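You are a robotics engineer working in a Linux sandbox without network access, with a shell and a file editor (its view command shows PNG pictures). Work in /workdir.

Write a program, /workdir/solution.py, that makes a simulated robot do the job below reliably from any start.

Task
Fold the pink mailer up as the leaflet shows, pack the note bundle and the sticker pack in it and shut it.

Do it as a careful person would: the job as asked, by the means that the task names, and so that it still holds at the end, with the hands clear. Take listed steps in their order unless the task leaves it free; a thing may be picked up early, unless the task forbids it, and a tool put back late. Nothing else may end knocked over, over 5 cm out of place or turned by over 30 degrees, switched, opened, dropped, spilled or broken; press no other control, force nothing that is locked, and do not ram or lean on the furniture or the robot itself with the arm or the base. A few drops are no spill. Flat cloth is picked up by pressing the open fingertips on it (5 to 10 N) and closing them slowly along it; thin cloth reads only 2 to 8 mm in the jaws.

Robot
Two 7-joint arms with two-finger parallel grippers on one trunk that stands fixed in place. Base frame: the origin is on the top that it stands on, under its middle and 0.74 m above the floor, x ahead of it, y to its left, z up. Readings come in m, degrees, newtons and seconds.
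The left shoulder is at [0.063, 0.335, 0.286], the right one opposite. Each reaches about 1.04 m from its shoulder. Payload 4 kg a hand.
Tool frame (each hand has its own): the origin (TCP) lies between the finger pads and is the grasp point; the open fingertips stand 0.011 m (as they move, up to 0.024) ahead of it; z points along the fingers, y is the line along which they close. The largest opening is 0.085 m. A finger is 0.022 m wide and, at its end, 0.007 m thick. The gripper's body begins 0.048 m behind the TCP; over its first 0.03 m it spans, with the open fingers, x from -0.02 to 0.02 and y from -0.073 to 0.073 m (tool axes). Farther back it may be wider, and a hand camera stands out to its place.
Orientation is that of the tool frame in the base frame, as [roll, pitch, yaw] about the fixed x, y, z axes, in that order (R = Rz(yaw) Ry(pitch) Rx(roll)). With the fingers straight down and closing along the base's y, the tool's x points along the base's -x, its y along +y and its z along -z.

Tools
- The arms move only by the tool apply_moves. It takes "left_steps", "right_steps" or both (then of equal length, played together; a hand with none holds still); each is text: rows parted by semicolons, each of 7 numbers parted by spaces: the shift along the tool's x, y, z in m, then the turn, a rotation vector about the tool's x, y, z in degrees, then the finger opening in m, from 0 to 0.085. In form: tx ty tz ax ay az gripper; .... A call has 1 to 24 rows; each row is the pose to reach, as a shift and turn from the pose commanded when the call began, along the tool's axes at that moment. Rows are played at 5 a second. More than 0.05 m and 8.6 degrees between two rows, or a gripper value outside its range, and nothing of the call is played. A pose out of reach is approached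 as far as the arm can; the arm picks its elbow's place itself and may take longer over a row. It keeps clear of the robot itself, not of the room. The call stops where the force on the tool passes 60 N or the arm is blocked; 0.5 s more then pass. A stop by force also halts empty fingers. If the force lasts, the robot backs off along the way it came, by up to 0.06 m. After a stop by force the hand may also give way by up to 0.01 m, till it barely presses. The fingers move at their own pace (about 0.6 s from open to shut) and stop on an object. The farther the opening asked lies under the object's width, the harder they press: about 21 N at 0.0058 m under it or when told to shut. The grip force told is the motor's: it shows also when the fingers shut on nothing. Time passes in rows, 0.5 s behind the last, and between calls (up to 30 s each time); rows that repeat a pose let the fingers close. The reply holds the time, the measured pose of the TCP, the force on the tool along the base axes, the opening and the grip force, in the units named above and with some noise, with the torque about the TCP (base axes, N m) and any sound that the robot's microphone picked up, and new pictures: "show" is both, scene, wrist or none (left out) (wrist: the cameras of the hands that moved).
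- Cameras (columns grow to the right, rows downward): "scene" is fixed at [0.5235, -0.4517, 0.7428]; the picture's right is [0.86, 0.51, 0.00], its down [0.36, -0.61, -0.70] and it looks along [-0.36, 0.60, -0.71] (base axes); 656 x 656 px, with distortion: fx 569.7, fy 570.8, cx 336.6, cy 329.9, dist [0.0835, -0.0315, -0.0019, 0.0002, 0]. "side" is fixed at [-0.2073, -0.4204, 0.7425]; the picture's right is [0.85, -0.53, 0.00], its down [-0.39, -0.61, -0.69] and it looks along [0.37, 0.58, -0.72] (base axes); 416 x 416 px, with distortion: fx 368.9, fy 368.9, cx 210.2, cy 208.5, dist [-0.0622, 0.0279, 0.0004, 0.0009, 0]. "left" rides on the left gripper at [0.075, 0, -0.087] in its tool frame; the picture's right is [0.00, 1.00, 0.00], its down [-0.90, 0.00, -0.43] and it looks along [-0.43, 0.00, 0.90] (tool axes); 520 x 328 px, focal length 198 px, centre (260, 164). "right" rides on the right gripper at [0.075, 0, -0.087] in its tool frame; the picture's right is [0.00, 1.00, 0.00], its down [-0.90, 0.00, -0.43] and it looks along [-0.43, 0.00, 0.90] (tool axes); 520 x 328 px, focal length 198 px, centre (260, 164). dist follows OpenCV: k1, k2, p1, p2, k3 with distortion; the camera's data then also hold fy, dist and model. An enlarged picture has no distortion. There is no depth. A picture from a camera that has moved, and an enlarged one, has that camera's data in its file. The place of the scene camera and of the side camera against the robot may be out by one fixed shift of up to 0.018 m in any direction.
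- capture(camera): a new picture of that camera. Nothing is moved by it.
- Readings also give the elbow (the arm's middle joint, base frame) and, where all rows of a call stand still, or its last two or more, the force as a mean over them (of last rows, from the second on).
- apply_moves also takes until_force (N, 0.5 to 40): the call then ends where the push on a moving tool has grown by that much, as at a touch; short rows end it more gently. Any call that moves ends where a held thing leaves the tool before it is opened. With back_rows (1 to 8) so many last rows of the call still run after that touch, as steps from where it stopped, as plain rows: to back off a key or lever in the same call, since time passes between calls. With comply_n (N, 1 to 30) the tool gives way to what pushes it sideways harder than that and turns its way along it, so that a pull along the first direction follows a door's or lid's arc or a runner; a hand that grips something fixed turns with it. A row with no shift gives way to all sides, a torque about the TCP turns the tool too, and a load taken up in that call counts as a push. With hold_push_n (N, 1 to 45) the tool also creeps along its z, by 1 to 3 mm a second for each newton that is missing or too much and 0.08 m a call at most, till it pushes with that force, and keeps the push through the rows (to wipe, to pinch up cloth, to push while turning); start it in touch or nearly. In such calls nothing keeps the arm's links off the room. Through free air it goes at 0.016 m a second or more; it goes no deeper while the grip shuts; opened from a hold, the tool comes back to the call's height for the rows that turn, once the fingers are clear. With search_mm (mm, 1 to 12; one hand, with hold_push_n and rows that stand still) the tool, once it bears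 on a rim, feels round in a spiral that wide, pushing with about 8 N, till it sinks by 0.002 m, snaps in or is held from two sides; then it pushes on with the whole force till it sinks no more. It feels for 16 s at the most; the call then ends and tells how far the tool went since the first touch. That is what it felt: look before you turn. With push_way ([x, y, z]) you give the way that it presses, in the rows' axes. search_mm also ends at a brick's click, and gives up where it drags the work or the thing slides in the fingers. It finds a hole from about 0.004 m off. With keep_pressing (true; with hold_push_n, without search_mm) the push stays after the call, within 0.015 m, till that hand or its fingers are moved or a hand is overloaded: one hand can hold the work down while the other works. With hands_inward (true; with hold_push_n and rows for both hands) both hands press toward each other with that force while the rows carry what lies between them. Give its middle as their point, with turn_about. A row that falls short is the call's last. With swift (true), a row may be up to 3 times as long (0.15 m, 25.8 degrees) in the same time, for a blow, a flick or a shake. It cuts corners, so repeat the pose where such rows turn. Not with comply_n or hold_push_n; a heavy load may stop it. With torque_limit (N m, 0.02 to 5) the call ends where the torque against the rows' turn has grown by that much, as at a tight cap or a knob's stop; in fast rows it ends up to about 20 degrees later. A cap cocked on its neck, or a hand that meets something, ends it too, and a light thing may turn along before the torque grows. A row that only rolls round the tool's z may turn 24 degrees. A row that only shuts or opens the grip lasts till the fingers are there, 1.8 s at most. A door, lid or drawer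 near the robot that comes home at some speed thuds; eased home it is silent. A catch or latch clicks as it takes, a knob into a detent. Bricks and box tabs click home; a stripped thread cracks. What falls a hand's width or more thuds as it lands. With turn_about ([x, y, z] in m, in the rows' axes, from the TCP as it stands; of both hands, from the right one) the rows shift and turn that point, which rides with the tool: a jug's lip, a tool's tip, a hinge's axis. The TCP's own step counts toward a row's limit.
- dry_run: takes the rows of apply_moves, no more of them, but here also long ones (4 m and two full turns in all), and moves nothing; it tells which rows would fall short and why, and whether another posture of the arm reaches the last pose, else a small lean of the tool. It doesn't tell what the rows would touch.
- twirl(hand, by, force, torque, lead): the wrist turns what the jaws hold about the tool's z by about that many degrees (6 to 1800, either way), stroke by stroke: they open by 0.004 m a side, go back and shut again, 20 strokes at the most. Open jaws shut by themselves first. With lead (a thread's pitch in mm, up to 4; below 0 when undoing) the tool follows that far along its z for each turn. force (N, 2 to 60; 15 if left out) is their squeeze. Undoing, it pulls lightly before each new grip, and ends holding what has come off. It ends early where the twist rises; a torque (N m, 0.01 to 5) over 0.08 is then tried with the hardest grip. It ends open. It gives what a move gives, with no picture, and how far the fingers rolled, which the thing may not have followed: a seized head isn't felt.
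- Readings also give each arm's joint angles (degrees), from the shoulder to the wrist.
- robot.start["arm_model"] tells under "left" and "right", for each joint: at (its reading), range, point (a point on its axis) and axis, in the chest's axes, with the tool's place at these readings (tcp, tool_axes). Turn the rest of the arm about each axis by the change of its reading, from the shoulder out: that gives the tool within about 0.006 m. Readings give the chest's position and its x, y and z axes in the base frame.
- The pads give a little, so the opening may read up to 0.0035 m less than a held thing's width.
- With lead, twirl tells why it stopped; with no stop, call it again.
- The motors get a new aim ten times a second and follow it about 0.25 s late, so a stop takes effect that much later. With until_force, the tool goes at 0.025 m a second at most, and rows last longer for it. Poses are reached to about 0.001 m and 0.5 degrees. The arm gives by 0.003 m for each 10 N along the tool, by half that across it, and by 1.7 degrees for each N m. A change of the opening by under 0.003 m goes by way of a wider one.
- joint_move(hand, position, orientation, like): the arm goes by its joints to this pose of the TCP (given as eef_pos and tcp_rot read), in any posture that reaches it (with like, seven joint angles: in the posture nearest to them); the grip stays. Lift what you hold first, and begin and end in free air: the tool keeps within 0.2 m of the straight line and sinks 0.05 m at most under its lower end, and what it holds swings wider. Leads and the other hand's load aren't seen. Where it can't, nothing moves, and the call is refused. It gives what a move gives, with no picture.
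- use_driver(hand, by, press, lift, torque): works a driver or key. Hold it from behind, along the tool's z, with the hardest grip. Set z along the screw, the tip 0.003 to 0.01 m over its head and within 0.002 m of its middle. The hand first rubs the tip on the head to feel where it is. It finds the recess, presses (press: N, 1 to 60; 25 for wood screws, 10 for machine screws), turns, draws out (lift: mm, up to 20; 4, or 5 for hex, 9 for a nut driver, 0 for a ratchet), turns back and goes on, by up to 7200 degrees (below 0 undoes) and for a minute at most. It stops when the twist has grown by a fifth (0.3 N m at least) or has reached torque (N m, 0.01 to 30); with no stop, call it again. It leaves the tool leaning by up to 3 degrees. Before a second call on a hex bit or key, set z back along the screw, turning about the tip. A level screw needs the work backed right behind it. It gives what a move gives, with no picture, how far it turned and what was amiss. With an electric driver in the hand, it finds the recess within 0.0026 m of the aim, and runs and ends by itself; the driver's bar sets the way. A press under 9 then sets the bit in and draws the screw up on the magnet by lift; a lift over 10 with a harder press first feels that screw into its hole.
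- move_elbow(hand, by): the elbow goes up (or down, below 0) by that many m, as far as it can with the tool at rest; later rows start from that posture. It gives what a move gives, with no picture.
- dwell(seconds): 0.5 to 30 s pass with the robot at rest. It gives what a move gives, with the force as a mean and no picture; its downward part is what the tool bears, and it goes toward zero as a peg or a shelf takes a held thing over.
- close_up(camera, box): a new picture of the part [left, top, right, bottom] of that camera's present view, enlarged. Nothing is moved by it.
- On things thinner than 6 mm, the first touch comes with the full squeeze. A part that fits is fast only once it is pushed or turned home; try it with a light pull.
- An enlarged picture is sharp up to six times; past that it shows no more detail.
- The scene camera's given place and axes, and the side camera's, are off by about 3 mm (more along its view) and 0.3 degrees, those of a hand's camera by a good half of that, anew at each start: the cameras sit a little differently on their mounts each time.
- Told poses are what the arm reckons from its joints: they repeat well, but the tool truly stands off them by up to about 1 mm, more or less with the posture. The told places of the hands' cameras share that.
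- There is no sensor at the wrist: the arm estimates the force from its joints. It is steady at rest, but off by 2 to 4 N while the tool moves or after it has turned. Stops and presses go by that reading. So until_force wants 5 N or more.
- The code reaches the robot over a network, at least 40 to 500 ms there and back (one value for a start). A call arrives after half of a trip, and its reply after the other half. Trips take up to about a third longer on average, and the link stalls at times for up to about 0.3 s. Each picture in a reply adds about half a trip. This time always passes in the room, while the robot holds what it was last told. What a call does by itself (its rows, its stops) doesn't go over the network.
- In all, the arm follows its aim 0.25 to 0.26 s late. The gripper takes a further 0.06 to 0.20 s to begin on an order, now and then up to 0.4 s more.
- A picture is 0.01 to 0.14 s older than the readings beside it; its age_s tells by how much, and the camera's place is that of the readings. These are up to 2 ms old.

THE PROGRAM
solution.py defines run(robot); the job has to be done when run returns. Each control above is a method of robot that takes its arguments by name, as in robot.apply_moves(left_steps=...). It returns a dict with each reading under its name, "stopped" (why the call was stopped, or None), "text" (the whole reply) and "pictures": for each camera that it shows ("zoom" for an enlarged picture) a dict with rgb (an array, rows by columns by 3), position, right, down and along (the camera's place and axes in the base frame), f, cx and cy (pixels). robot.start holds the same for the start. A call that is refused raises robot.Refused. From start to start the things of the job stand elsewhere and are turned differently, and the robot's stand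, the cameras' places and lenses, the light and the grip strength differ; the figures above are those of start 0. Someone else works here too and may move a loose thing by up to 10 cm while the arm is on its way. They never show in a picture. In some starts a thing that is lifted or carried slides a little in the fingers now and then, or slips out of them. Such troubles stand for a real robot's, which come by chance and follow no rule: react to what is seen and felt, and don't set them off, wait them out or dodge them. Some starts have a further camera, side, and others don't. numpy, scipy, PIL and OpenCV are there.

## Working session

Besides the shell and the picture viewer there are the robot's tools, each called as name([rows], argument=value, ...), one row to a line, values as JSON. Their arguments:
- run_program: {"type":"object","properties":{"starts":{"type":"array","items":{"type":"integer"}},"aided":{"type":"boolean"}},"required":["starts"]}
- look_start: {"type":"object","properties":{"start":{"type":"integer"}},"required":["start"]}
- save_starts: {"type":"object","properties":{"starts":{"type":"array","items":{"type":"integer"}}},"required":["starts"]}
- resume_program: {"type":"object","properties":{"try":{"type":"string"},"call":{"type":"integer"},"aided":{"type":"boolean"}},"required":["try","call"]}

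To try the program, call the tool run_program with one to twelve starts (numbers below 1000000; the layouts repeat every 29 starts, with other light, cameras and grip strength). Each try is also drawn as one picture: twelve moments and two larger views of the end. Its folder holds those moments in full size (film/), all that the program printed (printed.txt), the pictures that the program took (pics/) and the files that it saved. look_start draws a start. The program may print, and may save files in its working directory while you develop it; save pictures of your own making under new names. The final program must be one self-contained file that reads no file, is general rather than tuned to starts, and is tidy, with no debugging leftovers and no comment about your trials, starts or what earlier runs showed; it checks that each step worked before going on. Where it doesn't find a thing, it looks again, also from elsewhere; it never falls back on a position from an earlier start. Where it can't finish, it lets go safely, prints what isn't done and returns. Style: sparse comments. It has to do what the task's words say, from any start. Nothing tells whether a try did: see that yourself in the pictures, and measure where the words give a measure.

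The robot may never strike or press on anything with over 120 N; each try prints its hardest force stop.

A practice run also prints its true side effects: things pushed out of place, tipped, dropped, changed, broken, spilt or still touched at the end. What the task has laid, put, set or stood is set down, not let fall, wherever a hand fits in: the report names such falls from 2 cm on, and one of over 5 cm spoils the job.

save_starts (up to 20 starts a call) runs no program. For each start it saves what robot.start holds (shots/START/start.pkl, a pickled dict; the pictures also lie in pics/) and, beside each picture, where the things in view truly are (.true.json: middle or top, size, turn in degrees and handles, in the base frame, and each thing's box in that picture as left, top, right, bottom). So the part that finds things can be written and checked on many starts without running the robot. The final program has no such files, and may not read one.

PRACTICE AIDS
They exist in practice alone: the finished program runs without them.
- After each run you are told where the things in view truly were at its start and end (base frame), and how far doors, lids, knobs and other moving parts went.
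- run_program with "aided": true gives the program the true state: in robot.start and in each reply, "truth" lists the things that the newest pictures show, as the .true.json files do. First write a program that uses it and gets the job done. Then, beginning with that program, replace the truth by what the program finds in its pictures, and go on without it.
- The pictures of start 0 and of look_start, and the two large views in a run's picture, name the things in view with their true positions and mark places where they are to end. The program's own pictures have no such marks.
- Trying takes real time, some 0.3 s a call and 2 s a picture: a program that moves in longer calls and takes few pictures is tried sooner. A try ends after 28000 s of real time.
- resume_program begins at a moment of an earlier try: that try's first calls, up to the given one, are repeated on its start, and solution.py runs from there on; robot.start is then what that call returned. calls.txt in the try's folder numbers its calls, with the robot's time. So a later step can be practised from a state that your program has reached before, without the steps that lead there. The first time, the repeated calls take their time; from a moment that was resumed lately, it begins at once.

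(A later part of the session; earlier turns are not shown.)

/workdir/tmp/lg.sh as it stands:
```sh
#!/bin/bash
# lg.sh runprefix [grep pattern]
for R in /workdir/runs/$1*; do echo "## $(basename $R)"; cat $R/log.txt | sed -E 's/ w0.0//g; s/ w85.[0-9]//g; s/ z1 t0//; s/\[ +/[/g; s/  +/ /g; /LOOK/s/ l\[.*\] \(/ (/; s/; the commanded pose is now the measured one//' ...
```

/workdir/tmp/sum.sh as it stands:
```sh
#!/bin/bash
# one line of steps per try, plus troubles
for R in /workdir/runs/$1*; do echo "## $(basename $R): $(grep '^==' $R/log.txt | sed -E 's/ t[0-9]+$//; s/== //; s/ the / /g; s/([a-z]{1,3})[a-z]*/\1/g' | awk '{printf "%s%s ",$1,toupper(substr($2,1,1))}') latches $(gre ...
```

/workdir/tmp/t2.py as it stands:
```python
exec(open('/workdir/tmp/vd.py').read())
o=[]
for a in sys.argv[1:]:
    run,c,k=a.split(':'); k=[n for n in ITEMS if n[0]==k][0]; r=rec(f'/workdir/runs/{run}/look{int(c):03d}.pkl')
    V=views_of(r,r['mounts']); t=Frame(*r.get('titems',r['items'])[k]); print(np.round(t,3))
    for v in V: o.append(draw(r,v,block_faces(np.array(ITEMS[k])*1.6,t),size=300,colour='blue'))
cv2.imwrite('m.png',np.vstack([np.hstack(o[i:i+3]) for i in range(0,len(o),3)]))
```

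run_program(starts=[85,88,89,91,92,93,94], aided=true)

```text
start 85: the program ran to its end; ended at 508 s after 254 calls; force stops 0; side effects: none; picture: runs/069_start85/film.png
truly, at the start (base frame, m): pink mailer middle [0.166, 0.001, 0.001], turned 59.0 degrees; note bundle middle [0.216, -0.354, 0.009], turned -99.0 degrees; pink mailer inside top [0.163, 0.003, 0.002], turned 59.0 degrees; sticker pack middle [0.144, 0.259, 0.009], turned -35.0 degrees; pink mailer right front ear middle [0.292, 0.052, 0.001], turned to -0.0 degrees (shut 90.0, open 0.0); pink mailer right inner wall middle [0.256, 0.152, 0.001], turned to 0.0 degrees (shut 90.0, open 0.0); pink mailer right wall top middle [0.24, 0.126, 0.001], turned to 0.0 degrees (shut 90.0, open 0.0); pink mailer right outer wall middle [0.225, 0.1, 0.001], turned to -0.0 degrees (shut 90.0, open 0.0); pink mailer front wall middle [0.238, -0.042, 0.001], turned to 0.0 degrees (shut 90.0, open 0.0); pink mailer right back ear middle [0.15, 0.136, 0.001], turned to 0.0 degrees (shut 90.0, open 0.0); pink mailer left front ear middle [0.182, -0.134, 0.001], turned to -0.0 degrees (shut 90.0, open 0.0)
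truly, at the end (base frame, m): pink mailer middle [0.206, 0.003, 0.001], turned 90.0 degrees; note bundle middle [0.216, -0.035, 0.011], turned -180.0 degrees; pink mailer inside top [0.202, 0.003, 0.002], turned 90.0 degrees; sticker pack middle [0.219, 0.037, 0.011], turned 0.0 degrees; pink mailer right wall top middle [0.205, 0.086, 0.058], turned to 93.0 degrees (shut 90.0, open 0.0); pink mailer left wall top middle [0.206, -0.081, 0.058], turned to 87.4 degrees (shut 90.0, open 0.0); pink mailer right front ear middle [0.238, 0.087, 0.029], turned to 89.5 degrees (shut 90.0, open 0.0); pink mailer left front ear middle [0.239, -0.081, 0.029], turned to 89.5 degrees (shut 90.0, open 0.0); pink mailer right lid wing middle [0.207, 0.081, 0.036], turned to 87.7 degrees (shut 90.0, open 0.0); pink mailer left lid wing middle [0.208, -0.075, 0.036], turned to 88.6 degrees (shut 90.0, open 0.0); pink mailer right outer wall middle [0.205, 0.089, 0.03], turned to 89.6 degrees (shut 90.0, open 0.0); pink mailer left outer wall middle [0.206, -0.083, 0.03], turned to 89.5 degrees (shut 90.0, open 0.0); pink mailer right inner wall middle [0.205, 0.084, 0.03], turned to 87.4 degrees (shut 90.0, open 0.0); pink mailer left inner wall middle [0.206, -0.078, 0.03], turned to 92.1 degrees (shut 90.0, open 0.0); pink mailer right back ear middle [0.175, 0.086, 0.027], turned to 89.5 degrees (shut 90.0, open 0.0); pink mailer left back ear middle [0.176, -0.081, 0.027], turned to 89.5 degrees (shut 90.0, open 0.0)
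truly, parts that move: pink mailer right front ear turns from 90 (shut) to 0 (open) degrees: -0 at the start, -22.8 to 155.4 on the way, 89.5 at the end; pink mailer right inner wall turns from 90 (shut) to 0 (open) degrees: 0 at the start, 0 to 129.6 on the way, 87.4 at the end; pink mailer right wall top turns from 90 (shut) to 0 (open) degrees: 0 at the start, -0.1 to 93.4 on the way, 93 at the end; pink mailer right outer wall turns from 90 (shut) to 0 (open) degrees: -0 at the start, -0.2 to 90.5 on the way, 89.6 at the end; pink mailer front wall turns from 90 (shut) to 0 (open) degrees: 0 at the start, 0 to 147.2 on the way, 86.9 at the end; pink mailer right back ear turns from 90 (shut) to 0 (open) degrees: 0 at the start, -23 to 153.6 on the way, 89.5 at the end; pink mailer left front ear turns from 90 (shut) to 0 (open) degrees: -0 at the start, -22.8 to 156.1 on the way, 89.5 at the end; pink mailer left outer wall turns from 90 (shut) to 0 (open) degrees: -0 at the start, -0.2 to 90.6 on the way, 89.5 at the end

start 88: the program ran to its end; ended at 700 s after 320 calls; force stops 0; side effects: none; picture: runs/069_start88/film.png
truly, at the start (base frame, m): pink mailer middle [0.19, -0.013, 0.001], turned 107.0 degrees; note bundle middle [0.194, -0.315, 0.009], turned -5.0 degrees; pink mailer inside top [0.186, -0.014, 0.002], turned 107.0 degrees; sticker pack middle [0.049, 0.224, 0.009], turned 14.0 degrees; pink mailer right front ear middle [0.238, 0.115, 0.001], turned to -0.0 degrees (shut 90.0, open 0.0); pink mailer front wall middle [0.27, 0.011, 0.001], turned to 0.0 degrees (shut 90.0, open 0.0); pink mailer left front ear middle [0.3, -0.092, 0.001], turned to -0.0 degrees (shut 90.0, open 0.0); pink mailer left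 inner wall middle [0.24, -0.181, 0.001], turned to 0.0 degrees (shut 90.0, open 0.0); pink mailer left wall top middle [0.231, -0.152, 0.001], turned to 0.0 degrees (shut 90.0, open 0.0); pink mailer left outer wall middle [0.223, -0.122, 0.001], turned to -0.0 degrees (shut 90.0, open 0.0); pink mailer right outer wall middle [0.157, 0.097, 0.001], turned to -0.0 degrees (shut 90.0, open 0.0); pink mailer right wall top middle [0.148, 0.126, 0.001], turned to 0.0 degrees (shut 90.0, open 0.0); pink mailer right inner wall middle [0.139, 0.156, 0.001], turned to 0.0 degrees (shut 90.0, open 0.0); pink mailer left back ear middle [0.141, -0.14, 0.001], turned to 0.0 degrees (shut 90.0, open 0.0); slotted wall middle [0.222, -0.545, 0.044], turned 90.0 degrees
truly, at the end (base frame, m): pink mailer middle [0.203, -0.005, 0.001], turned 90.0 degrees; note bundle middle [0.201, 0.033, 0.011], turned -4.0 degrees; pink mailer inside top [0.199, -0.005, 0.002], turned 90.0 degrees; sticker pack middle [0.215, -0.039, 0.011], turned -175.0 degrees; pink mailer left wall top middle [0.203, -0.089, 0.058], turned to 92.7 degrees (shut 90.0, open 0.0); pink mailer right wall top middle [0.203, 0.079, 0.058], turned to 94.8 degrees (shut 90.0, open 0.0); pink mailer left front ear middle [0.236, -0.088, 0.029], turned to 89.5 degrees (shut 90.0, open 0.0); pink mailer left lid wing middle [0.204, -0.083, 0.036], turned to 88.5 degrees (shut 90.0, open 0.0); pink mailer right front ear middle [0.236, 0.079, 0.029], turned to 89.5 degrees (shut 90.0, open 0.0); pink mailer left outer wall middle [0.203, -0.091, 0.03], turned to 89.5 degrees (shut 90.0, open 0.0); pink mailer right lid wing middle [0.204, 0.073, 0.036], turned to 87.7 degrees (shut 90.0, open 0.0); pink mailer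 left inner wall middle [0.203, -0.086, 0.03], turned to 87.0 degrees (shut 90.0, open 0.0); pink mailer right outer wall middle [0.203, 0.081, 0.03], turned to 89.6 degrees (shut 90.0, open 0.0); pink mailer right inner wall middle [0.203, 0.077, 0.03], turned to 85.7 degrees (shut 90.0, open 0.0); pink mailer left back ear middle [0.172, -0.089, 0.028], turned to 89.5 degrees (shut 90.0, open 0.0); pink mailer lid middle [0.203, -0.005, 0.057], turned to 90.0 degrees (shut 90.0, open 0.0)
truly, parts that move: pink mailer right front ear turns from 90 (shut) to 0 (open) degrees: -0 at the start, -27.7 to 154.6 on the way, 89.5 at the end; pink mailer front wall turns from 90 (shut) to 0 (open) degrees: 0 at the start, 0 to 149.6 on the way, 87.8 at the end; pink mailer left front ear turns from 90 (shut) to 0 (open) degrees: -0 at the start, -27.7 to 153.1 on the way, 89.5 at the end; pink mailer left inner wall turns from 90 (shut) to 0 (open) degrees: 0 at the start, 0 to 134.3 on the way, 87 at the end; pink mailer left wall top turns from 90 (shut) to 0 (open) degrees: 0 at the start, 0 to 94.3 on the way, 92.7 at the end; pink mailer left outer wall turns from 90 (shut) to 0 (open) degrees: -0 at the start, -0.2 to 90.6 on the way, 89.5 at the end; pink mailer right outer wall turns from 90 (shut) to 0 (open) degrees: -0 at the start, -0.2 to 90.5 on the way, 89.6 at the end; pink mailer right wall top turns from 90 (shut) to 0 (open) degrees: 0 at the start, -0.1 to 94.8 on the way, 94.8 at the end

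start 89: the program ran to its end; ended at 534 s after 273 calls; force stops 0; side effects: none; picture: runs/069_start89/film.png
truly, at the start (base frame, m): pink mailer middle [0.175, 0.03, 0.001], turned 71.0 degrees; note bundle middle [0.158, -0.209, 0.01], turned -137.0 degrees; pink mailer inside top [0.172, 0.032, 0.002], turned 71.0 degrees; sticker pack middle [0.197, 0.334, 0.009], turned -152.0 degrees; pink mailer front wall middle [0.255, 0.003, 0.001], turned to 0.0 degrees (shut 90.0, open 0.0); pink mailer right front ear middle [0.289, 0.106, 0.001], turned to -0.0 degrees (shut 90.0, open 0.0); pink mailer left front ear middle [0.219, -0.099, 0.001], turned to -0.0 degrees (shut 90.0, open 0.0); pink mailer right inner wall middle [0.232, 0.197, 0.001], turned to 0.0 degrees (shut 90.0, open 0.0); pink mailer right outer wall middle [0.212, 0.139, 0.001], turned to -0.0 degrees (shut 90.0, open 0.0); pink mailer left outer wall middle [0.138, -0.078, 0.001], turned to -0.0 degrees (shut 90.0, open 0.0); pink mailer right wall top middle [0.222, 0.168, 0.001], turned to 0.0 degrees (shut 90.0, open 0.0); pink mailer left wall top middle [0.129, -0.107, 0.001], turned to -0.0 degrees (shut 90.0, open 0.0); pink mailer left inner wall middle [0.119, -0.136, 0.001], turned to -0.0 degrees (shut 90.0, open 0.0); pink mailer back wall middle [0.095, 0.058, 0.001], turned to -0.0 degrees (shut 90.0, open 0.0)
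truly, at the end (base frame, m): pink mailer middle [0.206, -0.001, 0.001], turned 90.0 degrees; note bundle middle [0.21, 0.038, 0.011], turned -180.0 degrees; pink mailer inside top [0.202, -0.001, 0.002], turned 90.0 degrees; sticker pack middle [0.221, -0.033, 0.011], turned -178.0 degrees; pink mailer left wall top middle [0.207, -0.084, 0.058], turned to 89.5 degrees (shut 90.0, open 0.0); pink mailer right wall top middle [0.206, 0.083, 0.058], turned to 90.7 degrees (shut 90.0, open 0.0); pink mailer left front ear middle [0.24, -0.084, 0.029], turned to 89.5 degrees (shut 90.0, open 0.0); pink mailer right front ear middle [0.239, 0.083, 0.029], turned to 89.5 degrees (shut 90.0, open 0.0); pink mailer left lid wing middle [0.207, -0.079, 0.035], turned to 88.4 degrees (shut 90.0, open 0.0); pink mailer right lid wing middle [0.206, 0.078, 0.035], turned to 87.7 degrees (shut 90.0, open 0.0); pink mailer left outer wall middle [0.207, -0.087, 0.03], turned to 89.5 degrees (shut 90.0, open 0.0); pink mailer left inner wall middle [0.207, -0.082, 0.03], turned to 90.3 degrees (shut 90.0, open 0.0); pink mailer right outer wall middle [0.206, 0.085, 0.03], turned to 89.5 degrees (shut 90.0, open 0.0); pink mailer right inner wall middle [0.206, 0.081, 0.03], turned to 89.7 degrees (shut 90.0, open 0.0); pink mailer left back ear middle [0.176, -0.084, 0.028], turned to 89.5 degrees (shut 90.0, open 0.0); pink mailer right back ear middle [0.175, 0.083, 0.028], turned to 89.5 degrees (shut 90.0, open 0.0)
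truly, parts that move: pink mailer front wall turns from 90 (shut) to 0 (open) degrees: 0 at the start, 0 to 147.1 on the way, 87 at the end; pink mailer right front ear turns from 90 (shut) to 0 (open) degrees: -0 at the start, -22.5 to 155.1 on the way, 89.5 at the end; pink mailer left front ear turns from 90 (shut) to 0 (open) degrees: -0 at the start, -22.5 to 156 on the way, 89.5 at the end; pink mailer right inner wall turns from 90 (shut) to 0 (open) degrees: 0 at the start, 0 to 129.1 on the way, 89.7 at the end; pink mailer right outer wall turns from 90 (shut) to 0 (open) degrees: -0 at the start, -0.2 to 90.5 on the way, 89.5 at the end; pink mailer left outer wall turns from 90 (shut) to 0 (open) degrees: -0 at the start, -0 to 90.6 on the way, 89.5 at the end; pink mailer right wall top turns from 90 (shut) to 0 (open) degrees: 0 at the start, -0.4 to 90.9 on the way, 90.7 at the end; pink mailer left wall top turns from 90 (shut) to 0 (open) degrees: -0 at the start, -0 to 90.9 on the way, 89.5 at the end

start 91: the program ran to its end; ended at 642 s after 266 calls; force stops 1, the hardest at 60 N; side effects: none; picture: runs/069_start91/film.png
truly, at the start (base frame, m): pink mailer middle [0.247, 0.014, 0.001], turned 117.0 degrees; note bundle middle [0.316, -0.253, 0.009], turned 122.0 degrees; pink mailer inside top [0.244, 0.012, 0.002], turned 117.0 degrees; sticker pack middle [0.282, 0.353, 0.009], turned 136.0 degrees; pink mailer left front ear middle [0.37, -0.046, 0.001], turned to -0.0 degrees (shut 90.0, open 0.0); pink mailer left inner wall middle [0.326, -0.144, 0.001], turned to 0.0 degrees (shut 90.0, open 0.0); pink mailer left wall top middle [0.312, -0.116, 0.001], turned to 0.0 degrees (shut 90.0, open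 0.0); pink mailer left outer wall middle [0.298, -0.089, 0.001], turned to -0.0 degrees (shut 90.0, open 0.0); pink mailer right front ear middle [0.273, 0.147, 0.001], turned to -0.0 degrees (shut 90.0, open 0.0); pink mailer front wall middle [0.323, 0.051, 0.001], turned to 0.0 degrees (shut 90.0, open 0.0); pink mailer left back ear middle [0.221, -0.12, 0.001], turned to 0.0 degrees (shut 90.0, open 0.0); pink mailer back wall middle [0.172, -0.024, 0.001], turned to -0.0 degrees (shut 90.0, open 0.0); pink mailer right wall top middle [0.182, 0.144, 0.001], turned to 0.0 degrees (shut 90.0, open 0.0); pink mailer right outer wall middle [0.196, 0.116, 0.001], turned to -0.0 degrees (shut 90.0, open 0.0); pink mailer right inner wall middle [0.169, 0.171, 0.001], turned to 0.0 degrees (shut 90.0, open 0.0); pink mailer left lid wing middle [0.14, -0.151, 0.001], turned to 0.0 degrees (shut 90.0, open 0.0)
truly, at the end (base frame, m): pink mailer middle [0.213, -0.004, 0.001], turned 96.0 degrees; note bundle middle [0.219, 0.029, 0.011], turned -174.0 degrees; pink mailer inside top [0.209, -0.004, 0.002], turned 96.0 degrees; sticker pack middle [0.226, -0.037, 0.011], turned -173.0 degrees; pink mailer left wall top middle [0.221, -0.087, 0.058], turned to 90.1 degrees (shut 90.0, open 0.0); pink mailer right wall top middle [0.204, 0.08, 0.058], turned to 94.7 degrees (shut 90.0, open 0.0); pink mailer left front ear middle [0.254, -0.084, 0.029], turned to 89.5 degrees (shut 90.0, open 0.0); pink mailer left lid wing middle [0.222, -0.081, 0.035], turned to 88.5 degrees (shut 90.0, open 0.0); pink mailer right front ear middle [0.237, 0.083, 0.029], turned to 89.5 degrees (shut 90.0, open 0.0); pink mailer left outer wall middle [0.221, -0.089, 0.03], turned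 to 89.5 degrees (shut 90.0, open 0.0); pink mailer left inner wall middle [0.221, -0.084, 0.03], turned to 89.5 degrees (shut 90.0, open 0.0); pink mailer right lid wing middle [0.206, 0.074, 0.035], turned to 87.7 degrees (shut 90.0, open 0.0); pink mailer right outer wall middle [0.204, 0.082, 0.03], turned to 89.6 degrees (shut 90.0, open 0.0); pink mailer right inner wall middle [0.204, 0.077, 0.03], turned to 85.7 degrees (shut 90.0, open 0.0); pink mailer left back ear middle [0.19, -0.09, 0.027], turned to 89.5 degrees (shut 90.0, open 0.0); pink mailer lid middle [0.213, -0.004, 0.056], turned to 90.5 degrees (shut 90.0, open 0.0)
truly, parts that move: pink mailer left front ear turns from 90 (shut) to 0 (open) degrees: -0 at the start, -25.4 to 154.7 on the way, 89.5 at the end; pink mailer left inner wall turns from 90 (shut) to 0 (open) degrees: 0 at the start, 0 to 134.9 on the way, 89.5 at the end; pink mailer left wall top turns from 90 (shut) to 0 (open) degrees: 0 at the start, -0.1 to 90.8 on the way, 90.1 at the end; pink mailer left outer wall turns from 90 (shut) to 0 (open) degrees: -0 at the start, -0.2 to 90.6 on the way, 89.5 at the end; pink mailer right front ear turns from 90 (shut) to 0 (open) degrees: -0 at the start, -25.4 to 155.2 on the way, 89.5 at the end; pink mailer front wall turns from 90 (shut) to 0 (open) degrees: 0 at the start, 0 to 148.1 on the way, 87.6 at the end; pink mailer left back ear turns from 90 (shut) to 0 (open) degrees: 0 at the start, -27.4 to 154.5 on the way, 89.5 at the end; pink mailer back wall turns from 90 (shut) to 0 (open) degrees: -0 at the start, -0.1 to 148.8 on the way, 91.1 at the end

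start 92: the program ran to its end; ended at 560 s after 249 calls; force stops 0; side effects: none; picture: runs/069_start92/film.png
truly, at the start (base frame, m): pink mailer middle [0.177, 0.057, 0.001], turned 119.0 degrees; note bundle middle [0.065, -0.195, 0.009], turned -158.0 degrees; pink mailer inside top [0.174, 0.055, 0.002], turned 119.0 degrees; sticker pack middle [0.259, 0.275, 0.009], turned -2.0 degrees; pink mailer left front ear middle [0.302, 0.003, 0.001], turned to -0.0 degrees (shut 90.0, open 0.0); pink mailer left inner wall middle [0.263, -0.096, 0.001], turned to 0.0 degrees (shut 90.0, open 0.0); pink mailer left wall top middle [0.248, -0.07, 0.001], turned to 0.0 degrees (shut 90.0, open 0.0); pink mailer left outer wall middle [0.233, -0.043, 0.001], turned to -0.0 degrees (shut 90.0, open 0.0); pink mailer front wall middle [0.251, 0.098, 0.001], turned to 0.0 degrees (shut 90.0, open 0.0); pink mailer left back ear middle [0.158, -0.078, 0.001], turned to 0.0 degrees (shut 90.0, open 0.0); pink mailer back wall middle [0.103, 0.016, 0.001], turned to -0.0 degrees (shut 90.0, open 0.0); pink mailer left lid wing middle [0.077, -0.112, 0.001], turned to 0.0 degrees (shut 90.0, open 0.0)
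truly, at the end (base frame, m): pink mailer middle [0.216, 0.0, 0.001], turned 95.0 degrees; note bundle middle [0.216, -0.031, 0.011], turned 178.0 degrees; pink mailer inside top [0.212, 0.0, 0.002], turned 95.0 degrees; sticker pack middle [0.234, 0.037, 0.011], turned 2.0 degrees; pink mailer left wall top middle [0.224, -0.083, 0.058], turned to 86.6 degrees (shut 90.0, open 0.0); pink mailer right wall top middle [0.208, 0.084, 0.058], turned to 92.5 degrees (shut 90.0, open 0.0); pink mailer left front ear middle [0.258, -0.08, 0.03], turned to 89.5 degrees (shut 90.0, open 0.0); pink mailer left lid wing middle [0.224, -0.077, 0.036], turned to 88.7 degrees (shut 90.0, open 0.0); pink mailer left outer wall middle [0.224, -0.085, 0.03], turned to 89.5 degrees (shut 90.0, open 0.0); pink mailer right lid wing middle [0.21, 0.078, 0.036], turned to 88.2 degrees (shut 90.0, open 0.0); pink mailer left inner wall middle [0.223, -0.08, 0.03], turned to 92.8 degrees (shut 90.0, open 0.0); pink mailer right outer wall middle [0.208, 0.086, 0.03], turned to 89.5 degrees (shut 90.0, open 0.0); pink mailer right inner wall middle [0.208, 0.081, 0.03], turned to 87.4 degrees (shut 90.0, open 0.0); pink mailer left back ear middle [0.193, -0.086, 0.028], turned to 89.5 degrees (shut 90.0, open 0.0); pink mailer right back ear middle [0.177, 0.081, 0.028], turned to 89.5 degrees (shut 90.0, open 0.0); pink mailer lid middle [0.216, 0.0, 0.057], turned to 90.0 degrees (shut 90.0, open 0.0)
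truly, parts that move: pink mailer left front ear turns from 90 (shut) to 0 (open) degrees: -0 at the start, -20.9 to 157.8 on the way, 89.5 at the end; pink mailer left inner wall turns from 90 (shut) to 0 (open) degrees: 0 at the start, 0 to 133.4 on the way, 92.8 at the end; pink mailer left wall top turns from 90 (shut) to 0 (open) degrees: 0 at the start, -0.5 to 88.2 on the way, 86.6 at the end; pink mailer left outer wall turns from 90 (shut) to 0 (open) degrees: -0 at the start, -0.2 to 90.5 on the way, 89.5 at the end; pink mailer front wall turns from 90 (shut) to 0 (open) degrees: 0 at the start, 0 to 146.5 on the way, 84.7 at the end; pink mailer left back ear turns from 90 (shut) to 0 (open) degrees: 0 at the start, -23.7 to 153.6 on the way, 89.5 at the end; pink mailer back wall turns from 90 (shut) to 0 (open) degrees: -0 at the start, -0.1 to 147.5 on the way, 91 at the end; pink mailer left lid wing turns from 90 (shut) to 0 (open) degrees: 0 at the start, 0 to 91.3 on the way, 88.7 at the end

start 93: the program ran to its end; ended at 124 s after 54 calls; force stops 0; side effects: none; picture: runs/069_start93/film.png
truly, at the start (base frame, m): pink mailer middle [0.279, 0.023, 0.001], turned 69.0 degrees; note bundle middle [0.199, -0.245, 0.009], turned 1.0 degrees; pink mailer inside top [0.275, 0.024, 0.002], turned 69.0 degrees; sticker pack middle [0.155, 0.344, 0.009], turned 3.0 degrees; pink mailer right inner wall middle [0.342, 0.187, 0.001], turned to 0.0 degrees (shut 90.0, open 0.0); pink mailer left front ear middle [0.318, -0.108, 0.001], turned to -0.0 degrees (shut 90.0, open 0.0); pink mailer right wall top middle [0.332, 0.158, 0.001], turned to 0.0 degrees (shut 90.0, open 0.0); pink mailer front wall middle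 [0.358, -0.007, 0.001], turned to 0.0 degrees (shut 90.0, open 0.0); pink mailer right front ear middle [0.395, 0.094, 0.001], turned to -0.0 degrees (shut 90.0, open 0.0); pink mailer right outer wall middle [0.32, 0.13, 0.001], turned to -0.0 degrees (shut 90.0, open 0.0); pink mailer left outer wall middle [0.238, -0.084, 0.001], turned to -0.0 degrees (shut 90.0, open 0.0); pink mailer left wall top middle [0.227, -0.113, 0.001], turned to 0.0 degrees (shut 90.0, open 0.0); pink mailer left inner wall middle [0.216, -0.141, 0.001], turned to 0.0 degrees (shut 90.0, open 0.0); pink mailer right back ear middle [0.241, 0.153, 0.001], turned to 0.0 degrees (shut 90.0, open 0.0); pink mailer left back ear middle [0.163, -0.048, 0.001], turned to 0.0 degrees (shut 90.0, open 0.0); pink mailer right lid wing middle [0.157, 0.176, 0.001], turned to 0.0 degrees (shut 90.0, open 0.0)
truly, at the end (base frame, m): pink mailer middle [0.279, 0.023, 0.001], turned 69.0 degrees; note bundle middle [0.199, -0.245, 0.009], turned 1.0 degrees; pink mailer inside top [0.275, 0.024, 0.002], turned 69.0 degrees; sticker pack middle [0.155, 0.344, 0.009], turned 3.0 degrees; pink mailer right back ear middle [0.241, 0.153, 0.001], turned to 0.0 degrees (shut 90.0, open 0.0); pink mailer right outer wall middle [0.32, 0.13, 0.001], turned to -0.0 degrees (shut 90.0, open 0.0); pink mailer right wall top middle [0.332, 0.158, 0.001], turned to 0.0 degrees (shut 90.0, open 0.0); pink mailer left front ear middle [0.318, -0.108, 0.001], turned to -0.0 degrees (shut 90.0, open 0.0); pink mailer left inner wall middle [0.216, -0.141, 0.001], turned to 0.0 degrees (shut 90.0, open 0.0); pink mailer left wall top middle [0.227, -0.113, 0.001], turned to 0.0 degrees (shut 90.0, open 0.0);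 pink mailer right inner wall middle [0.342, 0.187, 0.001], turned to 0.0 degrees (shut 90.0, open 0.0); pink mailer left outer wall middle [0.238, -0.084, 0.001], turned to -0.0 degrees (shut 90.0, open 0.0); pink mailer back wall middle [0.2, 0.053, 0.001], turned to -0.0 degrees (shut 90.0, open 0.0); pink mailer right lid wing middle [0.157, 0.176, 0.001], turned to 0.0 degrees (shut 90.0, open 0.0); pink mailer right front ear middle [0.395, 0.094, 0.001], turned to -0.0 degrees (shut 90.0, open 0.0); pink mailer left back ear middle [0.163, -0.048, 0.001], turned to 0.0 degrees (shut 90.0, open 0.0)
truly, parts that move: pink mailer right inner wall turns from 90 (shut) to 0 (open) degrees: 0 at the start, 0 to 0 on the way, 0 at the end; pink mailer left front ear turns from 90 (shut) to 0 (open) degrees: -0 at the start, -0 to -0 on the way, -0 at the end; pink mailer right wall top turns from 90 (shut) to 0 (open) degrees: 0 at the start, 0 to 0 on the way, 0 at the end; pink mailer front wall turns from 90 (shut) to 0 (open) degrees: 0 at the start, 0 to 0 on the way, 0 at the end; pink mailer right front ear turns from 90 (shut) to 0 (open) degrees: -0 at the start, -0 to -0 on the way, -0 at the end; pink mailer right outer wall turns from 90 (shut) to 0 (open) degrees: -0 at the start, -0 to -0 on the way, -0 at the end; pink mailer left outer wall turns from 90 (shut) to 0 (open) degrees: -0 at the start, -0 to -0 on the way, -0 at the end; pink mailer left wall top turns from 90 (shut) to 0 (open) degrees: 0 at the start, 0 to 0 on the way, 0 at the end

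start 94: the program ran to its end; ended at 528 s after 258 calls; force stops 0; side effects: none; picture: runs/069_start94/film.png
truly, at the start (base frame, m): pink mailer middle [0.195, 0.089, 0.001], turned 108.0 degrees; note bundle middle [0.201, -0.236, 0.009], turned -35.0 degrees; pink mailer inside top [0.191, 0.088, 0.002], turned 108.0 degrees; sticker pack middle [0.168, 0.388, 0.009], turned -16.0 degrees; pink mailer left front ear middle [0.307, 0.012, 0.001], turned to -0.0 degrees (shut 90.0, open 0.0); pink mailer front wall middle [0.275, 0.115, 0.001], turned to 0.0 degrees (shut 90.0, open 0.0); pink mailer left outer wall middle [0.23, -0.02, 0.001], turned to -0.0 degrees (shut 90.0, open 0.0); pink mailer left wall top middle [0.24, -0.049, 0.001], turned to 0.0 degrees (shut 90.0, open 0.0); pink mailer left inner wall middle [0.249, -0.078, 0.001], turned to 0.0 degrees (shut 90.0, open 0.0); pink mailer right front ear middle [0.24, 0.218, 0.001], turned to -0.0 degrees (shut 90.0, open 0.0); pink mailer left back ear middle [0.149, -0.039, 0.001], turned to 0.0 degrees (shut 90.0, open 0.0); pink mailer back wall middle [0.114, 0.063, 0.001], turned to -0.0 degrees (shut 90.0, open 0.0); pink mailer right outer wall middle [0.159, 0.198, 0.001], turned to -0.0 degrees (shut 90.0, open 0.0); pink mailer right wall top middle [0.149, 0.227, 0.001], turned to 0.0 degrees (shut 90.0, open 0.0); pink mailer right back ear middle [0.082, 0.166, 0.001], turned to 0.0 degrees (shut 90.0, open 0.0); pink mailer left lid wing middle [0.064, -0.057, 0.001], turned to 0.0 degrees (shut 90.0, open 0.0)
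truly, at the end (base frame, m): pink mailer middle [0.199, -0.004, 0.001], turned 90.0 degrees; note bundle middle [0.194, 0.03, 0.011], turned 5.0 degrees; pink mailer inside top [0.195, -0.003, 0.002], turned 90.0 degrees; sticker pack middle [0.208, -0.038, 0.011], turned 2.0 degrees; pink mailer left wall top middle [0.199, -0.087, 0.058], turned to 88.5 degrees (shut 90.0, open 0.0); pink mailer right wall top middle [0.2, 0.08, 0.058], turned to 91.1 degrees (shut 90.0, open 0.0); pink mailer left front ear middle [0.231, -0.087, 0.029], turned to 89.5 degrees (shut 90.0, open 0.0); pink mailer right front ear middle [0.233, 0.08, 0.029], turned to 89.5 degrees (shut 90.0, open 0.0); pink mailer left lid wing middle [0.195, -0.081, 0.036], turned to 88.7 degrees (shut 90.0, open 0.0); pink mailer left outer wall middle [0.199, -0.09, 0.03], turned to 89.5 degrees (shut 90.0, open 0.0); pink mailer right lid wing middle [0.196, 0.075, 0.036], turned to 87.7 degrees (shut 90.0, open 0.0); pink mailer left inner wall middle [0.199, -0.084, 0.03], turned to 91.0 degrees (shut 90.0, open 0.0); pink mailer right outer wall middle [0.2, 0.083, 0.03], turned to 89.5 degrees (shut 90.0, open 0.0); pink mailer right inner wall middle [0.2, 0.078, 0.03], turned to 89.3 degrees (shut 90.0, open 0.0); pink mailer left back ear middle [0.165, -0.087, 0.03], turned to 89.5 degrees (shut 90.0, open 0.0); pink mailer right back ear middle [0.167, 0.08, 0.03], turned to 89.5 degrees (shut 90.0, open 0.0)
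truly, parts that move: pink mailer left front ear turns from 90 (shut) to 0 (open) degrees: -0 at the start, -25 to 152.7 on the way, 89.5 at the end; pink mailer front wall turns from 90 (shut) to 0 (open) degrees: 0 at the start, 0 to 148 on the way, 87.3 at the end; pink mailer left outer wall turns from 90 (shut) to 0 (open) degrees: -0 at the start, -0 to 90.6 on the way, 89.5 at the end; pink mailer left wall top turns from 90 (shut) to 0 (open) degrees: 0 at the start, 0 to 90.1 on the way, 88.5 at the end; pink mailer left inner wall turns from 90 (shut) to 0 (open) degrees: 0 at the start, 0 to 134.4 on the way, 91 at the end; pink mailer right front ear turns from 90 (shut) to 0 (open) degrees: -0 at the start, -25 to 153.7 on the way, 89.5 at the end; pink mailer left back ear turns from 90 (shut) to 0 (open) degrees: 0 at the start, -25.7 to 156.5 on the way, 89.5 at the end; pink mailer back wall turns from 90 (shut) to 0 (open) degrees: -0 at the start, -0 to 148.2 on the way, 84.3 at the end
```

```bash
cd /workdir; tmp/sum.sh 069; W=200 tmp/lg.sh 069_start93 . | head -20; tail -qn2 runs/069*/log.txt | sed -E 's/ +/ /g' | cut -c1-200
```

```text
## 069_start85: finF movS raiF briB raiB briM folI folI locR locL pacN pacS lowL tucI  latches 3
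DONE
## 069_start88: finF movS raiF raiF raiF raiF raiF briB raiB briM folI folI locR locL pacN pacS lowL tucI  latches 2
While trying to raise the front wall: a hand fell short of its place.
DONE
## 069_start89: finF movN movS finS raiF briB raiB briM folI folI locR locL pacN pacS lowL tucI  latches 3
36 SEE (175 30 71) [0.4 0.8 -0.1] 0.98 n[1 0 0] sLOST
DONE
## 069_start91: finF movS raiF briB raiB raiB briM folI folI locR locL pacN pacS lowL tucI  latches 3
While trying to raise the back wall: a move was stopped: stopped in row 8 (right hand): the force on the tool passed its limit at 60 N (the readings are from after the st
DONE
## 069_start92: finF movS raiF briB raiB briM folI folI locR locL pacN pacS lowL tucI  latches 2
DONE
## 069_start93: finF movN movN movN movN movN  latches 0
9 SEE (279 23 69) [-0.2 -0.4 -0.2] 0.92 nLOST s[-2 1 0]
While trying to move the note bundle out of the way: it has moved.
19 SEE (279 23 69) [-0.3 -0.4 -0.2] 0.94 nLOST s[-2 1 0]
While trying to move the note bundle out of the way: it has moved.
28 SEE (279 23 69) [-0.5 -0.6 -0.2] 0.93 nLOST s[-2 1 0]
While trying to move the note bundle out of the way: it has moved.
37 SEE (279 23 69) [-0.6 -0.6 -0.2] 0.92 nLOST s[-2 1 0]
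While trying to move the note bundle out of the way: it has moved.
## 069_start94: finF movN raiF briB raiB briM folI folI locR locL pacN pacS lowL tucI  latches 4
DONE
## 069_start93
== find the flat mailer t0
5 SEE (279 23 69) [-0.9 1. -0.1] 0.93 n[-1 1 0] s[-2 1 0]
== move the note bundle out of the way t11
9 SEE (279 23 69) [-0.2 -0.4 -0.2] 0.92 nLOST s[-2 1 0]
While trying to move the note bundle out of the way: it has moved.
15 SEE (279 23 69) [-0.8 1. -0.1] 0.93 n[-1 0 0] s[-2 1 0]
== move the note bundle out of the way t38
19 SEE (279 23 69) [-0.3 -0.4 -0.2] 0.94 nLOST s[-2 1 0]
While trying to move the note bundle out of the way: it has moved.
24 SEE (279 23 69) [-1. 1.1 -0.1] 0.92 n[-2 0 0] s[-2 1 0]
== move the note bundle out of the way t59
28 SEE (279 23 69) [-0.5 -0.6 -0.2] 0.93 nLOST s[-2 1 0]
While trying to move the note bundle out of the way: it has moved.
33 SEE (279 23 69) [-0.9 1. -0.1] 0.91 n[-2 0 0] s[-2 1 0]
== move the note bundle out of the way t80
37 SEE (279 23 69) [-0.6 -0.6 -0.2] 0.92 nLOST s[-2 1 0]
While trying to move the note bundle out of the way: it has moved.
42 SEE (279 23 69) [-0.9 0.8 -0.1] 0.83 n[-1 0 0] s[-2 1 0]
== move the note bundle out of the way t100
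DONE
254 end t508 l[147 -75 211] F[0 1 1] w84.8 r[-153 -74 210] F[0 2 0] w85.3 (206 3 90.3 z1 t0) w-=89 w+=88
DONE
320 end t700 l[156 -77 211] F[-1 1 1] w84.7 r[-146 -77 209] F[2 0 3] w85.1 (203 -5 90.0 z1 t0) w-=88 lid=90 w+=88
DONE
273 end t534 l[151 -74 210] F[ 2 -4 -2] w84.8 r[-150 -72 209] F[2 0 0] w84.8 (206 -1 90.3 z1 t0) w-=88 w+=88
DONE
266 end t640 l[146 -83 209] F[1 1 2] w84.8 r[-152 -53 210] F[ 0 -2 0] w85.3 (213 -4 95.7 z1 t0) w-=88 lid=90 w+=88
DONE
249 end t559 l[144 -78 210] F[ 1 1 -2] w84.7 r[-156 -50 211] F[ 3 -1 4] w85.1 (216 0 95.3 z1 t0) w-=89 lid=90 w+=88
Stuck could not move the note bundle out of the way
54 end t122 l[119 45 210] F[-3 3 4] w85.1 r[-161 -63 209] F[2 4 0] w85.1 (279 23 68.9 z1 t0) 
DONE
258 end t528 l[155 -79 210] F[1 0 1] w85.1 r[-145 -81 210] F[2 1 0] w85.1 (199 -4 89.7 z1 t0) w-=89 w+=88
```

```bash
cd /workdir && W=200 tmp/lg.sh 069_start88 . | sed -n 9,42p; cd tmp; python t2.py 069_start93:9:n 069_start93:15:n 069_start89:36:s; cat v10.py
```

```text
17 down t33 l[278 -230 240] F[-2 0 0] r[-263 -16 17] F[1 -1 0] w59.6 (190 -13 106.7) 
20 SEE (190 -13 107) [-0.8 1.8 0.2] 0.90 n[0 -1 -2] s[-2 0 1]
== raise the front wall t39
25 SEE (190 -13 107) [-0.1 1.3 -0. ] 0.95 
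29 pinned t56 l[-55 -130 12] F[1 -1 -1] r[-56 25 2] F[5 -5 28] (190 -13 106.7) 
 >> 31 ['left hand out of reach, approached as far as the arm can: row 10 (row 10: the arm would meet the other arm; short by 0.004 m and 0.0 degrees)']
31 lift t62 l[-56 -124 4] F[-2 -15 1] r[-56 25 2] F[5 -3 35] (188 -13 107.0) front=4
 >> 32 ['left hand out of reach, approached as far as the arm can: row 1 (row 1: the arm would meet the other arm; short by 0.018 m and 1.0 degrees)']
While trying to raise the front wall: a hand fell short of its place.
 >> 33 ['left hand out of reach, approached as far as the arm can: row 3 (row 3: the arm would meet the other arm; short by 0.011 m and 0.0 degrees)']
37 SEE (188 -13 107) [-1. 1.9 0.1] 0.97 
== raise the front wall t81
42 SEE (188 -13 107) [-0.3 1.6 0. ] 0.97 
46 pinned t96 l[-55 -129 12] F[-1 1 -1] r[-57 25 2] F[7 -5 26] (188 -13 106.9) 
 >> 48 ['left hand out of reach, approached as far as the arm can: row 11 (row 11: the arm would meet the other arm; short by 0.004 m and 0.0 degrees)']
48 lift t102 l[-56 -123 8] F[0 -14 1] r[-56 25 2] F[6 -5 36] (188 -13 107.1) front=8
 >> 49 ['left hand out of reach, approached as far as the arm can: row 1 (row 1: the arm would meet the other arm; short by 0.016 m and 1.0 degrees)']
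While trying to raise the front wall: a hand fell short of its place.
 >> 50 ['left hand out of reach, approached as far as the arm can: row 3 (row 3: the arm would meet the other arm; short by 0.01 m and 0.0 degrees)']
54 SEE (187 -12 107) [-1.3 1.8 0.1] 0.98 
== raise the front wall t126
59 SEE (187 -12 107) [-0.3 1.5 -0.1] 0.97 
63 pinned t141 l[-57 -129 13] F[0 -1 -1] r[-57 25 2] F[6 -5 28] (187 -12 107.0) 
 >> 65 ['left hand out of reach, approached as far as the arm can: row 13 (row 13: the arm would meet the other arm; short by 0.004 m and 0.0 degrees)']
65 lift t148 l[-57 -121 18] F[-1 -12 2] r[-56 25 2] F[6 -5 37] (186 -12 107.2) front=18
68 over t168 l[-56 -19 18] F[2 1 -2] r[-56 25 2] F[5 -6 37] (186 -12 107.3) front=6
73 SEE (186 -12 107) [-1. 1.5 0.2] 0.97 
== raise the front wall t184
78 SEE (186 -12 107) [-0. 1.6 0.1] 0.93 
82 pinned t200 l[-56 -129 12] F[0 1 0] r[-57 24 2] F[5 -9 26] (186 -12 107.2) front=6
 >> 84 ['left hand out of reach, approached as far as the arm can: row 14 (row 14: the arm would meet the other arm; short by 0.004 m and 0.0 degrees)']
84 lift t204 l[-57 -117 22] F[-2 -9 3] r[-57 24 2] F[5 -5 37] (185 -12 107.3) front=29
87 over t224 l[-55 -22 16] F[-1 1 -2] r[-57 24 2] F[5 -5 36] (186 -12 107.4) front=8
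91 SEE (186 -12 107) [-1.4 1.6 0.2] 0.98 
[ 0.2  -0.24  1.  ]
[ 0.2  -0.24  1.  ]
[   0.22    0.4  -150.  ]
# item finder: margins of true finds and of false ones (true item painted over as hidden)
exec(open('/workdir/tmp/vd.py').read())
def score(V,name,likely):
    pattern=item_pattern(name); colour=pattern[0][0]
    merit,place=scan(V,pattern,range(0,180,10),0.15*around(likely,0.04) if likely else 0,0.4)
    fits=[Frame(*fit(V,lambda v:item_model(name,Frame(*v)),place.within(0,0,t),(0.008,0.008,15))[0]) for t in (0,45,90,135)]
    share,place=max((support(V,item_model(name,p))-(p.offset(place,0)/40)**2,p) for p in fits); return merit,share,place
T=[];F=[]
def go(tag,V,r,names,likely):
    tall=[f[f[:,2]>0.019] for f in card_faces(Frame(*r['tframe']),r['tangles'])]
    for v in V: v.hide([f for f in tall if len(f)>2])
    for k in names:
        t=Frame(*r['titems'][k]); L=Frame(*r['items'][k]) if likely and k in r['items'] else None
        m,s,p=score(V,k,L); e=err(p,t,180); T.append((round(m+.4*s,2),tag,k[0],'%.2f %.2f'%(m,s),e.round().astype(int).tolist()))
        if FALSE:
            W=[copy(v) for v in V]
            for v in W: v.clear=v.clear&(cv2.dilate(v.silhouette(block_faces(ITEMS[k],t)),np.ones((9,9)))==0)
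            m,s,p=score(W,k,L); F.append((round(m+.4*s,2),tag,k[0],'%.2f %.2f'%(m,s),np.round(p,2).tolist()))
FALSE=int(sys.argv[1])
for run in sys.argv[2:]:
    R=recs(run); K=Tracker(); V=views_of(R[0])+views_of(R[1]); K.discover(V); go(run[:3]+run[-2:]+'S',V,R[1],ITEMS,0)
    for i,r in enumerate(R):
        if r.get('handled'): go(run[:3]+run[-2:]+r['tag'][0]+str(r['call']),views_of(r,r['mounts']),r,[r['handled']],1)
print(len(T)); print(*sorted(T)[:7],sep='\n'); print('big',[t for t in T if t[0]>.8 and np.abs(t[-1]).max()>3]); print(*sorted(F)[-5:],sep='\n')
```

View /workdir/tmp/m.png

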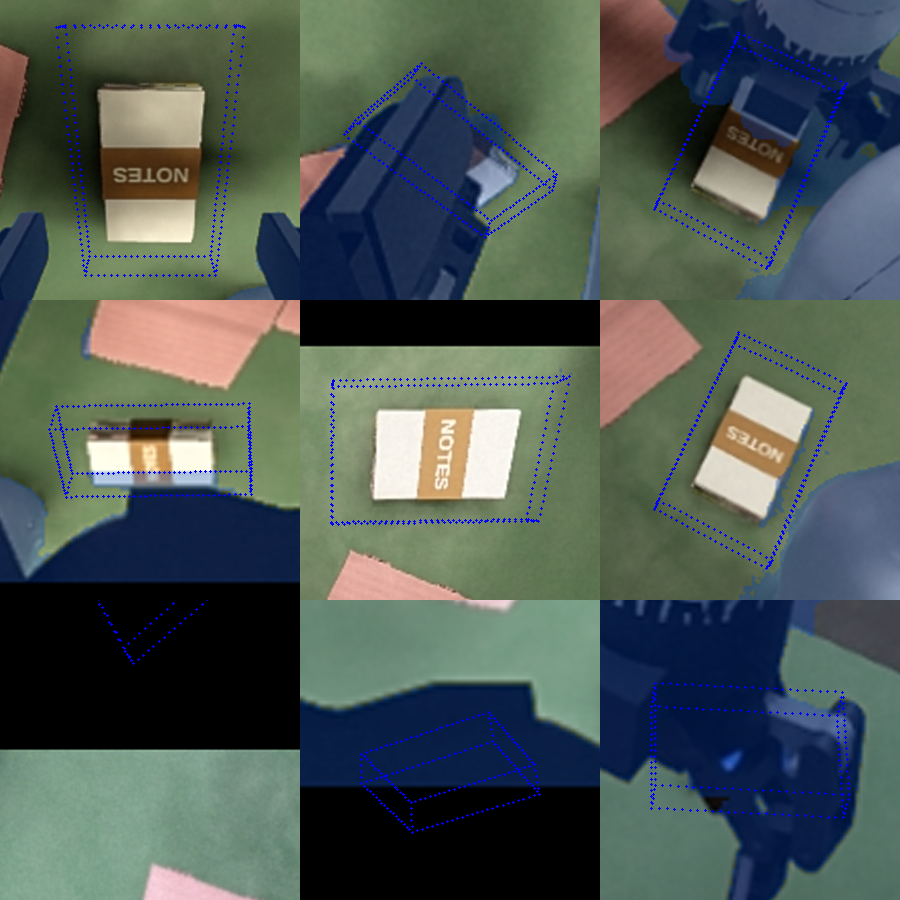

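save_starts(starts=[5000,5001,5002,5003,5004,5005,5006,5007,5008,5009,5010,5011,5012,5013,5014,5015,5016,5017,5018,5019])

```text
shots/5000: start.pkl, pics/000_scene.true.json, pics/000_right.true.json, pics/000_left.true.json, pics/000_side.true.json
shots/5001: start.pkl, pics/000_scene.true.json, pics/000_right.true.json, pics/000_left.true.json, pics/000_side.true.json
shots/5002: start.pkl, pics/000_scene.true.json, pics/000_right.true.json, pics/000_left.true.json, pics/000_side.true.json
shots/5003: start.pkl, pics/000_scene.true.json, pics/000_right.true.json, pics/000_left.true.json, pics/000_side.true.json
shots/5004: start.pkl, pics/000_scene.true.json, pics/000_right.true.json, pics/000_left.true.json, pics/000_side.true.json
shots/5005: start.pkl, pics/000_scene.true.json, pics/000_right.true.json, pics/000_left.true.json, pics/000_side.true.json
shots/5006: start.pkl, pics/000_scene.true.json, pics/000_right.true.json, pics/000_left.true.json, pics/000_side.true.json
shots/5007: start.pkl, pics/000_scene.true.json, pics/000_right.true.json, pics/000_left.true.json, pics/000_side.true.json
shots/5008: start.pkl, pics/000_scene.true.json, pics/000_right.true.json, pics/000_left.true.json, pics/000_side.true.json
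shots/5009: start.pkl, pics/000_scene.true.json, pics/000_right.true.json, pics/000_left.true.json, pics/000_side.true.json
shots/5010: start.pkl, pics/000_scene.true.json, pics/000_right.true.json, pics/000_left.true.json, pics/000_side.true.json
shots/5011: start.pkl, pics/000_scene.true.json, pics/000_right.true.json, pics/000_left.true.json, pics/000_side.true.json
shots/5012: start.pkl, pics/000_scene.true.json, pics/000_right.true.json, pics/000_left.true.json, pics/000_side.true.json
shots/5013: start.pkl, pics/000_scene.true.json, pics/000_right.true.json, pics/000_left.true.json, pics/000_side.true.json
shots/5014: start.pkl, pics/000_scene.true.json, pics/000_right.true.json, pics/000_left.true.json, pics/000_side.true.json
shots/5015: start.pkl, pics/000_scene.true.json, pics/000_right.true.json, pics/000_left.true.json, pics/000_side.true.json
shots/5016: start.pkl, pics/000_scene.true.json, pics/000_right.true.json, pics/000_left.true.json, pics/000_side.true.json
shots/5017: start.pkl, pics/000_scene.true.json, pics/000_right.true.json, pics/000_left.true.json, pics/000_side.true.json
shots/5018: start.pkl, pics/000_scene.true.json, pics/000_right.true.json, pics/000_left.true.json, pics/000_side.true.json
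shots/5019: start.pkl, pics/000_scene.true.json, pics/000_right.true.json, pics/000_left.true.json, pics/000_side.true.json
```

save_starts(starts=[5020,5021,5022,5023,5024,5025,5026,5027,5028,5029,5030,5031,5032,5033,5034,5035,5036,5037,5038,5039])

```text
shots/5020: start.pkl, pics/000_scene.true.json, pics/000_right.true.json, pics/000_left.true.json, pics/000_side.true.json
shots/5021: start.pkl, pics/000_scene.true.json, pics/000_right.true.json, pics/000_left.true.json, pics/000_side.true.json
shots/5022: start.pkl, pics/000_scene.true.json, pics/000_right.true.json, pics/000_left.true.json, pics/000_side.true.json
shots/5023: start.pkl, pics/000_scene.true.json, pics/000_right.true.json, pics/000_left.true.json, pics/000_side.true.json
shots/5024: start.pkl, pics/000_scene.true.json, pics/000_right.true.json, pics/000_left.true.json, pics/000_side.true.json
shots/5025: start.pkl, pics/000_scene.true.json, pics/000_right.true.json, pics/000_left.true.json, pics/000_side.true.json
shots/5026: start.pkl, pics/000_scene.true.json, pics/000_right.true.json, pics/000_left.true.json, pics/000_side.true.json
shots/5027: start.pkl, pics/000_scene.true.json, pics/000_right.true.json, pics/000_left.true.json, pics/000_side.true.json
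shots/5028: start.pkl, pics/000_scene.true.json, pics/000_right.true.json, pics/000_left.true.json, pics/000_side.true.json
shots/5029: start.pkl, pics/000_scene.true.json, pics/000_right.true.json, pics/000_left.true.json, pics/000_side.true.json
shots/5030: start.pkl, pics/000_scene.true.json, pics/000_right.true.json, pics/000_left.true.json, pics/000_side.true.json
shots/5031: start.pkl, pics/000_scene.true.json, pics/000_right.true.json, pics/000_left.true.json, pics/000_side.true.json
shots/5032: start.pkl, pics/000_scene.true.json, pics/000_right.true.json, pics/000_left.true.json, pics/000_side.true.json
shots/5033: start.pkl, pics/000_scene.true.json, pics/000_right.true.json, pics/000_left.true.json, pics/000_side.true.json
shots/5034: start.pkl, pics/000_scene.true.json, pics/000_right.true.json, pics/000_left.true.json, pics/000_side.true.json
shots/5035: start.pkl, pics/000_scene.true.json, pics/000_right.true.json, pics/000_left.true.json, pics/000_side.true.json
shots/5036: start.pkl, pics/000_scene.true.json, pics/000_right.true.json, pics/000_left.true.json, pics/000_side.true.json
shots/5037: start.pkl, pics/000_scene.true.json, pics/000_right.true.json, pics/000_left.true.json, pics/000_side.true.json
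shots/5038: start.pkl, pics/000_scene.true.json, pics/000_right.true.json, pics/000_left.true.json, pics/000_side.true.json
shots/5039: start.pkl, pics/000_scene.true.json, pics/000_right.true.json, pics/000_left.true.json, pics/000_side.true.json
```

save_starts(starts=[5040,5041,5042,5043,5044,5045,5046,5047,5048,5049,5050,5051,5052,5053,5054,5055,5056,5057,5058,5059])

```text
shots/5040: start.pkl, pics/000_scene.true.json, pics/000_right.true.json, pics/000_left.true.json, pics/000_side.true.json
shots/5041: start.pkl, pics/000_scene.true.json, pics/000_right.true.json, pics/000_left.true.json, pics/000_side.true.json
shots/5042: start.pkl, pics/000_scene.true.json, pics/000_right.true.json, pics/000_left.true.json, pics/000_side.true.json
shots/5043: start.pkl, pics/000_scene.true.json, pics/000_right.true.json, pics/000_left.true.json, pics/000_side.true.json
shots/5044: start.pkl, pics/000_scene.true.json, pics/000_right.true.json, pics/000_left.true.json, pics/000_side.true.json
shots/5045: start.pkl, pics/000_scene.true.json, pics/000_right.true.json, pics/000_left.true.json, pics/000_side.true.json
shots/5046: start.pkl, pics/000_scene.true.json, pics/000_right.true.json, pics/000_left.true.json, pics/000_side.true.json
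shots/5047: start.pkl, pics/000_scene.true.json, pics/000_right.true.json, pics/000_left.true.json, pics/000_side.true.json
shots/5048: start.pkl, pics/000_scene.true.json, pics/000_right.true.json, pics/000_left.true.json, pics/000_side.true.json
shots/5049: start.pkl, pics/000_scene.true.json, pics/000_right.true.json, pics/000_left.true.json, pics/000_side.true.json
shots/5050: start.pkl, pics/000_scene.true.json, pics/000_right.true.json, pics/000_left.true.json, pics/000_side.true.json
shots/5051: start.pkl, pics/000_scene.true.json, pics/000_right.true.json, pics/000_left.true.json, pics/000_side.true.json
shots/5052: start.pkl, pics/000_scene.true.json, pics/000_right.true.json, pics/000_left.true.json, pics/000_side.true.json
shots/5053: start.pkl, pics/000_scene.true.json, pics/000_right.true.json, pics/000_left.true.json, pics/000_side.true.json
shots/5054: start.pkl, pics/000_scene.true.json, pics/000_right.true.json, pics/000_left.true.json, pics/000_side.true.json
shots/5055: start.pkl, pics/000_scene.true.json, pics/000_right.true.json, pics/000_left.true.json, pics/000_side.true.json
shots/5056: start.pkl, pics/000_scene.true.json, pics/000_right.true.json, pics/000_left.true.json, pics/000_side.true.json
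shots/5057: start.pkl, pics/000_scene.true.json, pics/000_right.true.json, pics/000_left.true.json, pics/000_side.true.json
shots/5058: start.pkl, pics/000_scene.true.json, pics/000_right.true.json, pics/000_left.true.json, pics/000_side.true.json
shots/5059: start.pkl, pics/000_scene.true.json, pics/000_right.true.json, pics/000_left.true.json, pics/000_side.true.json
```

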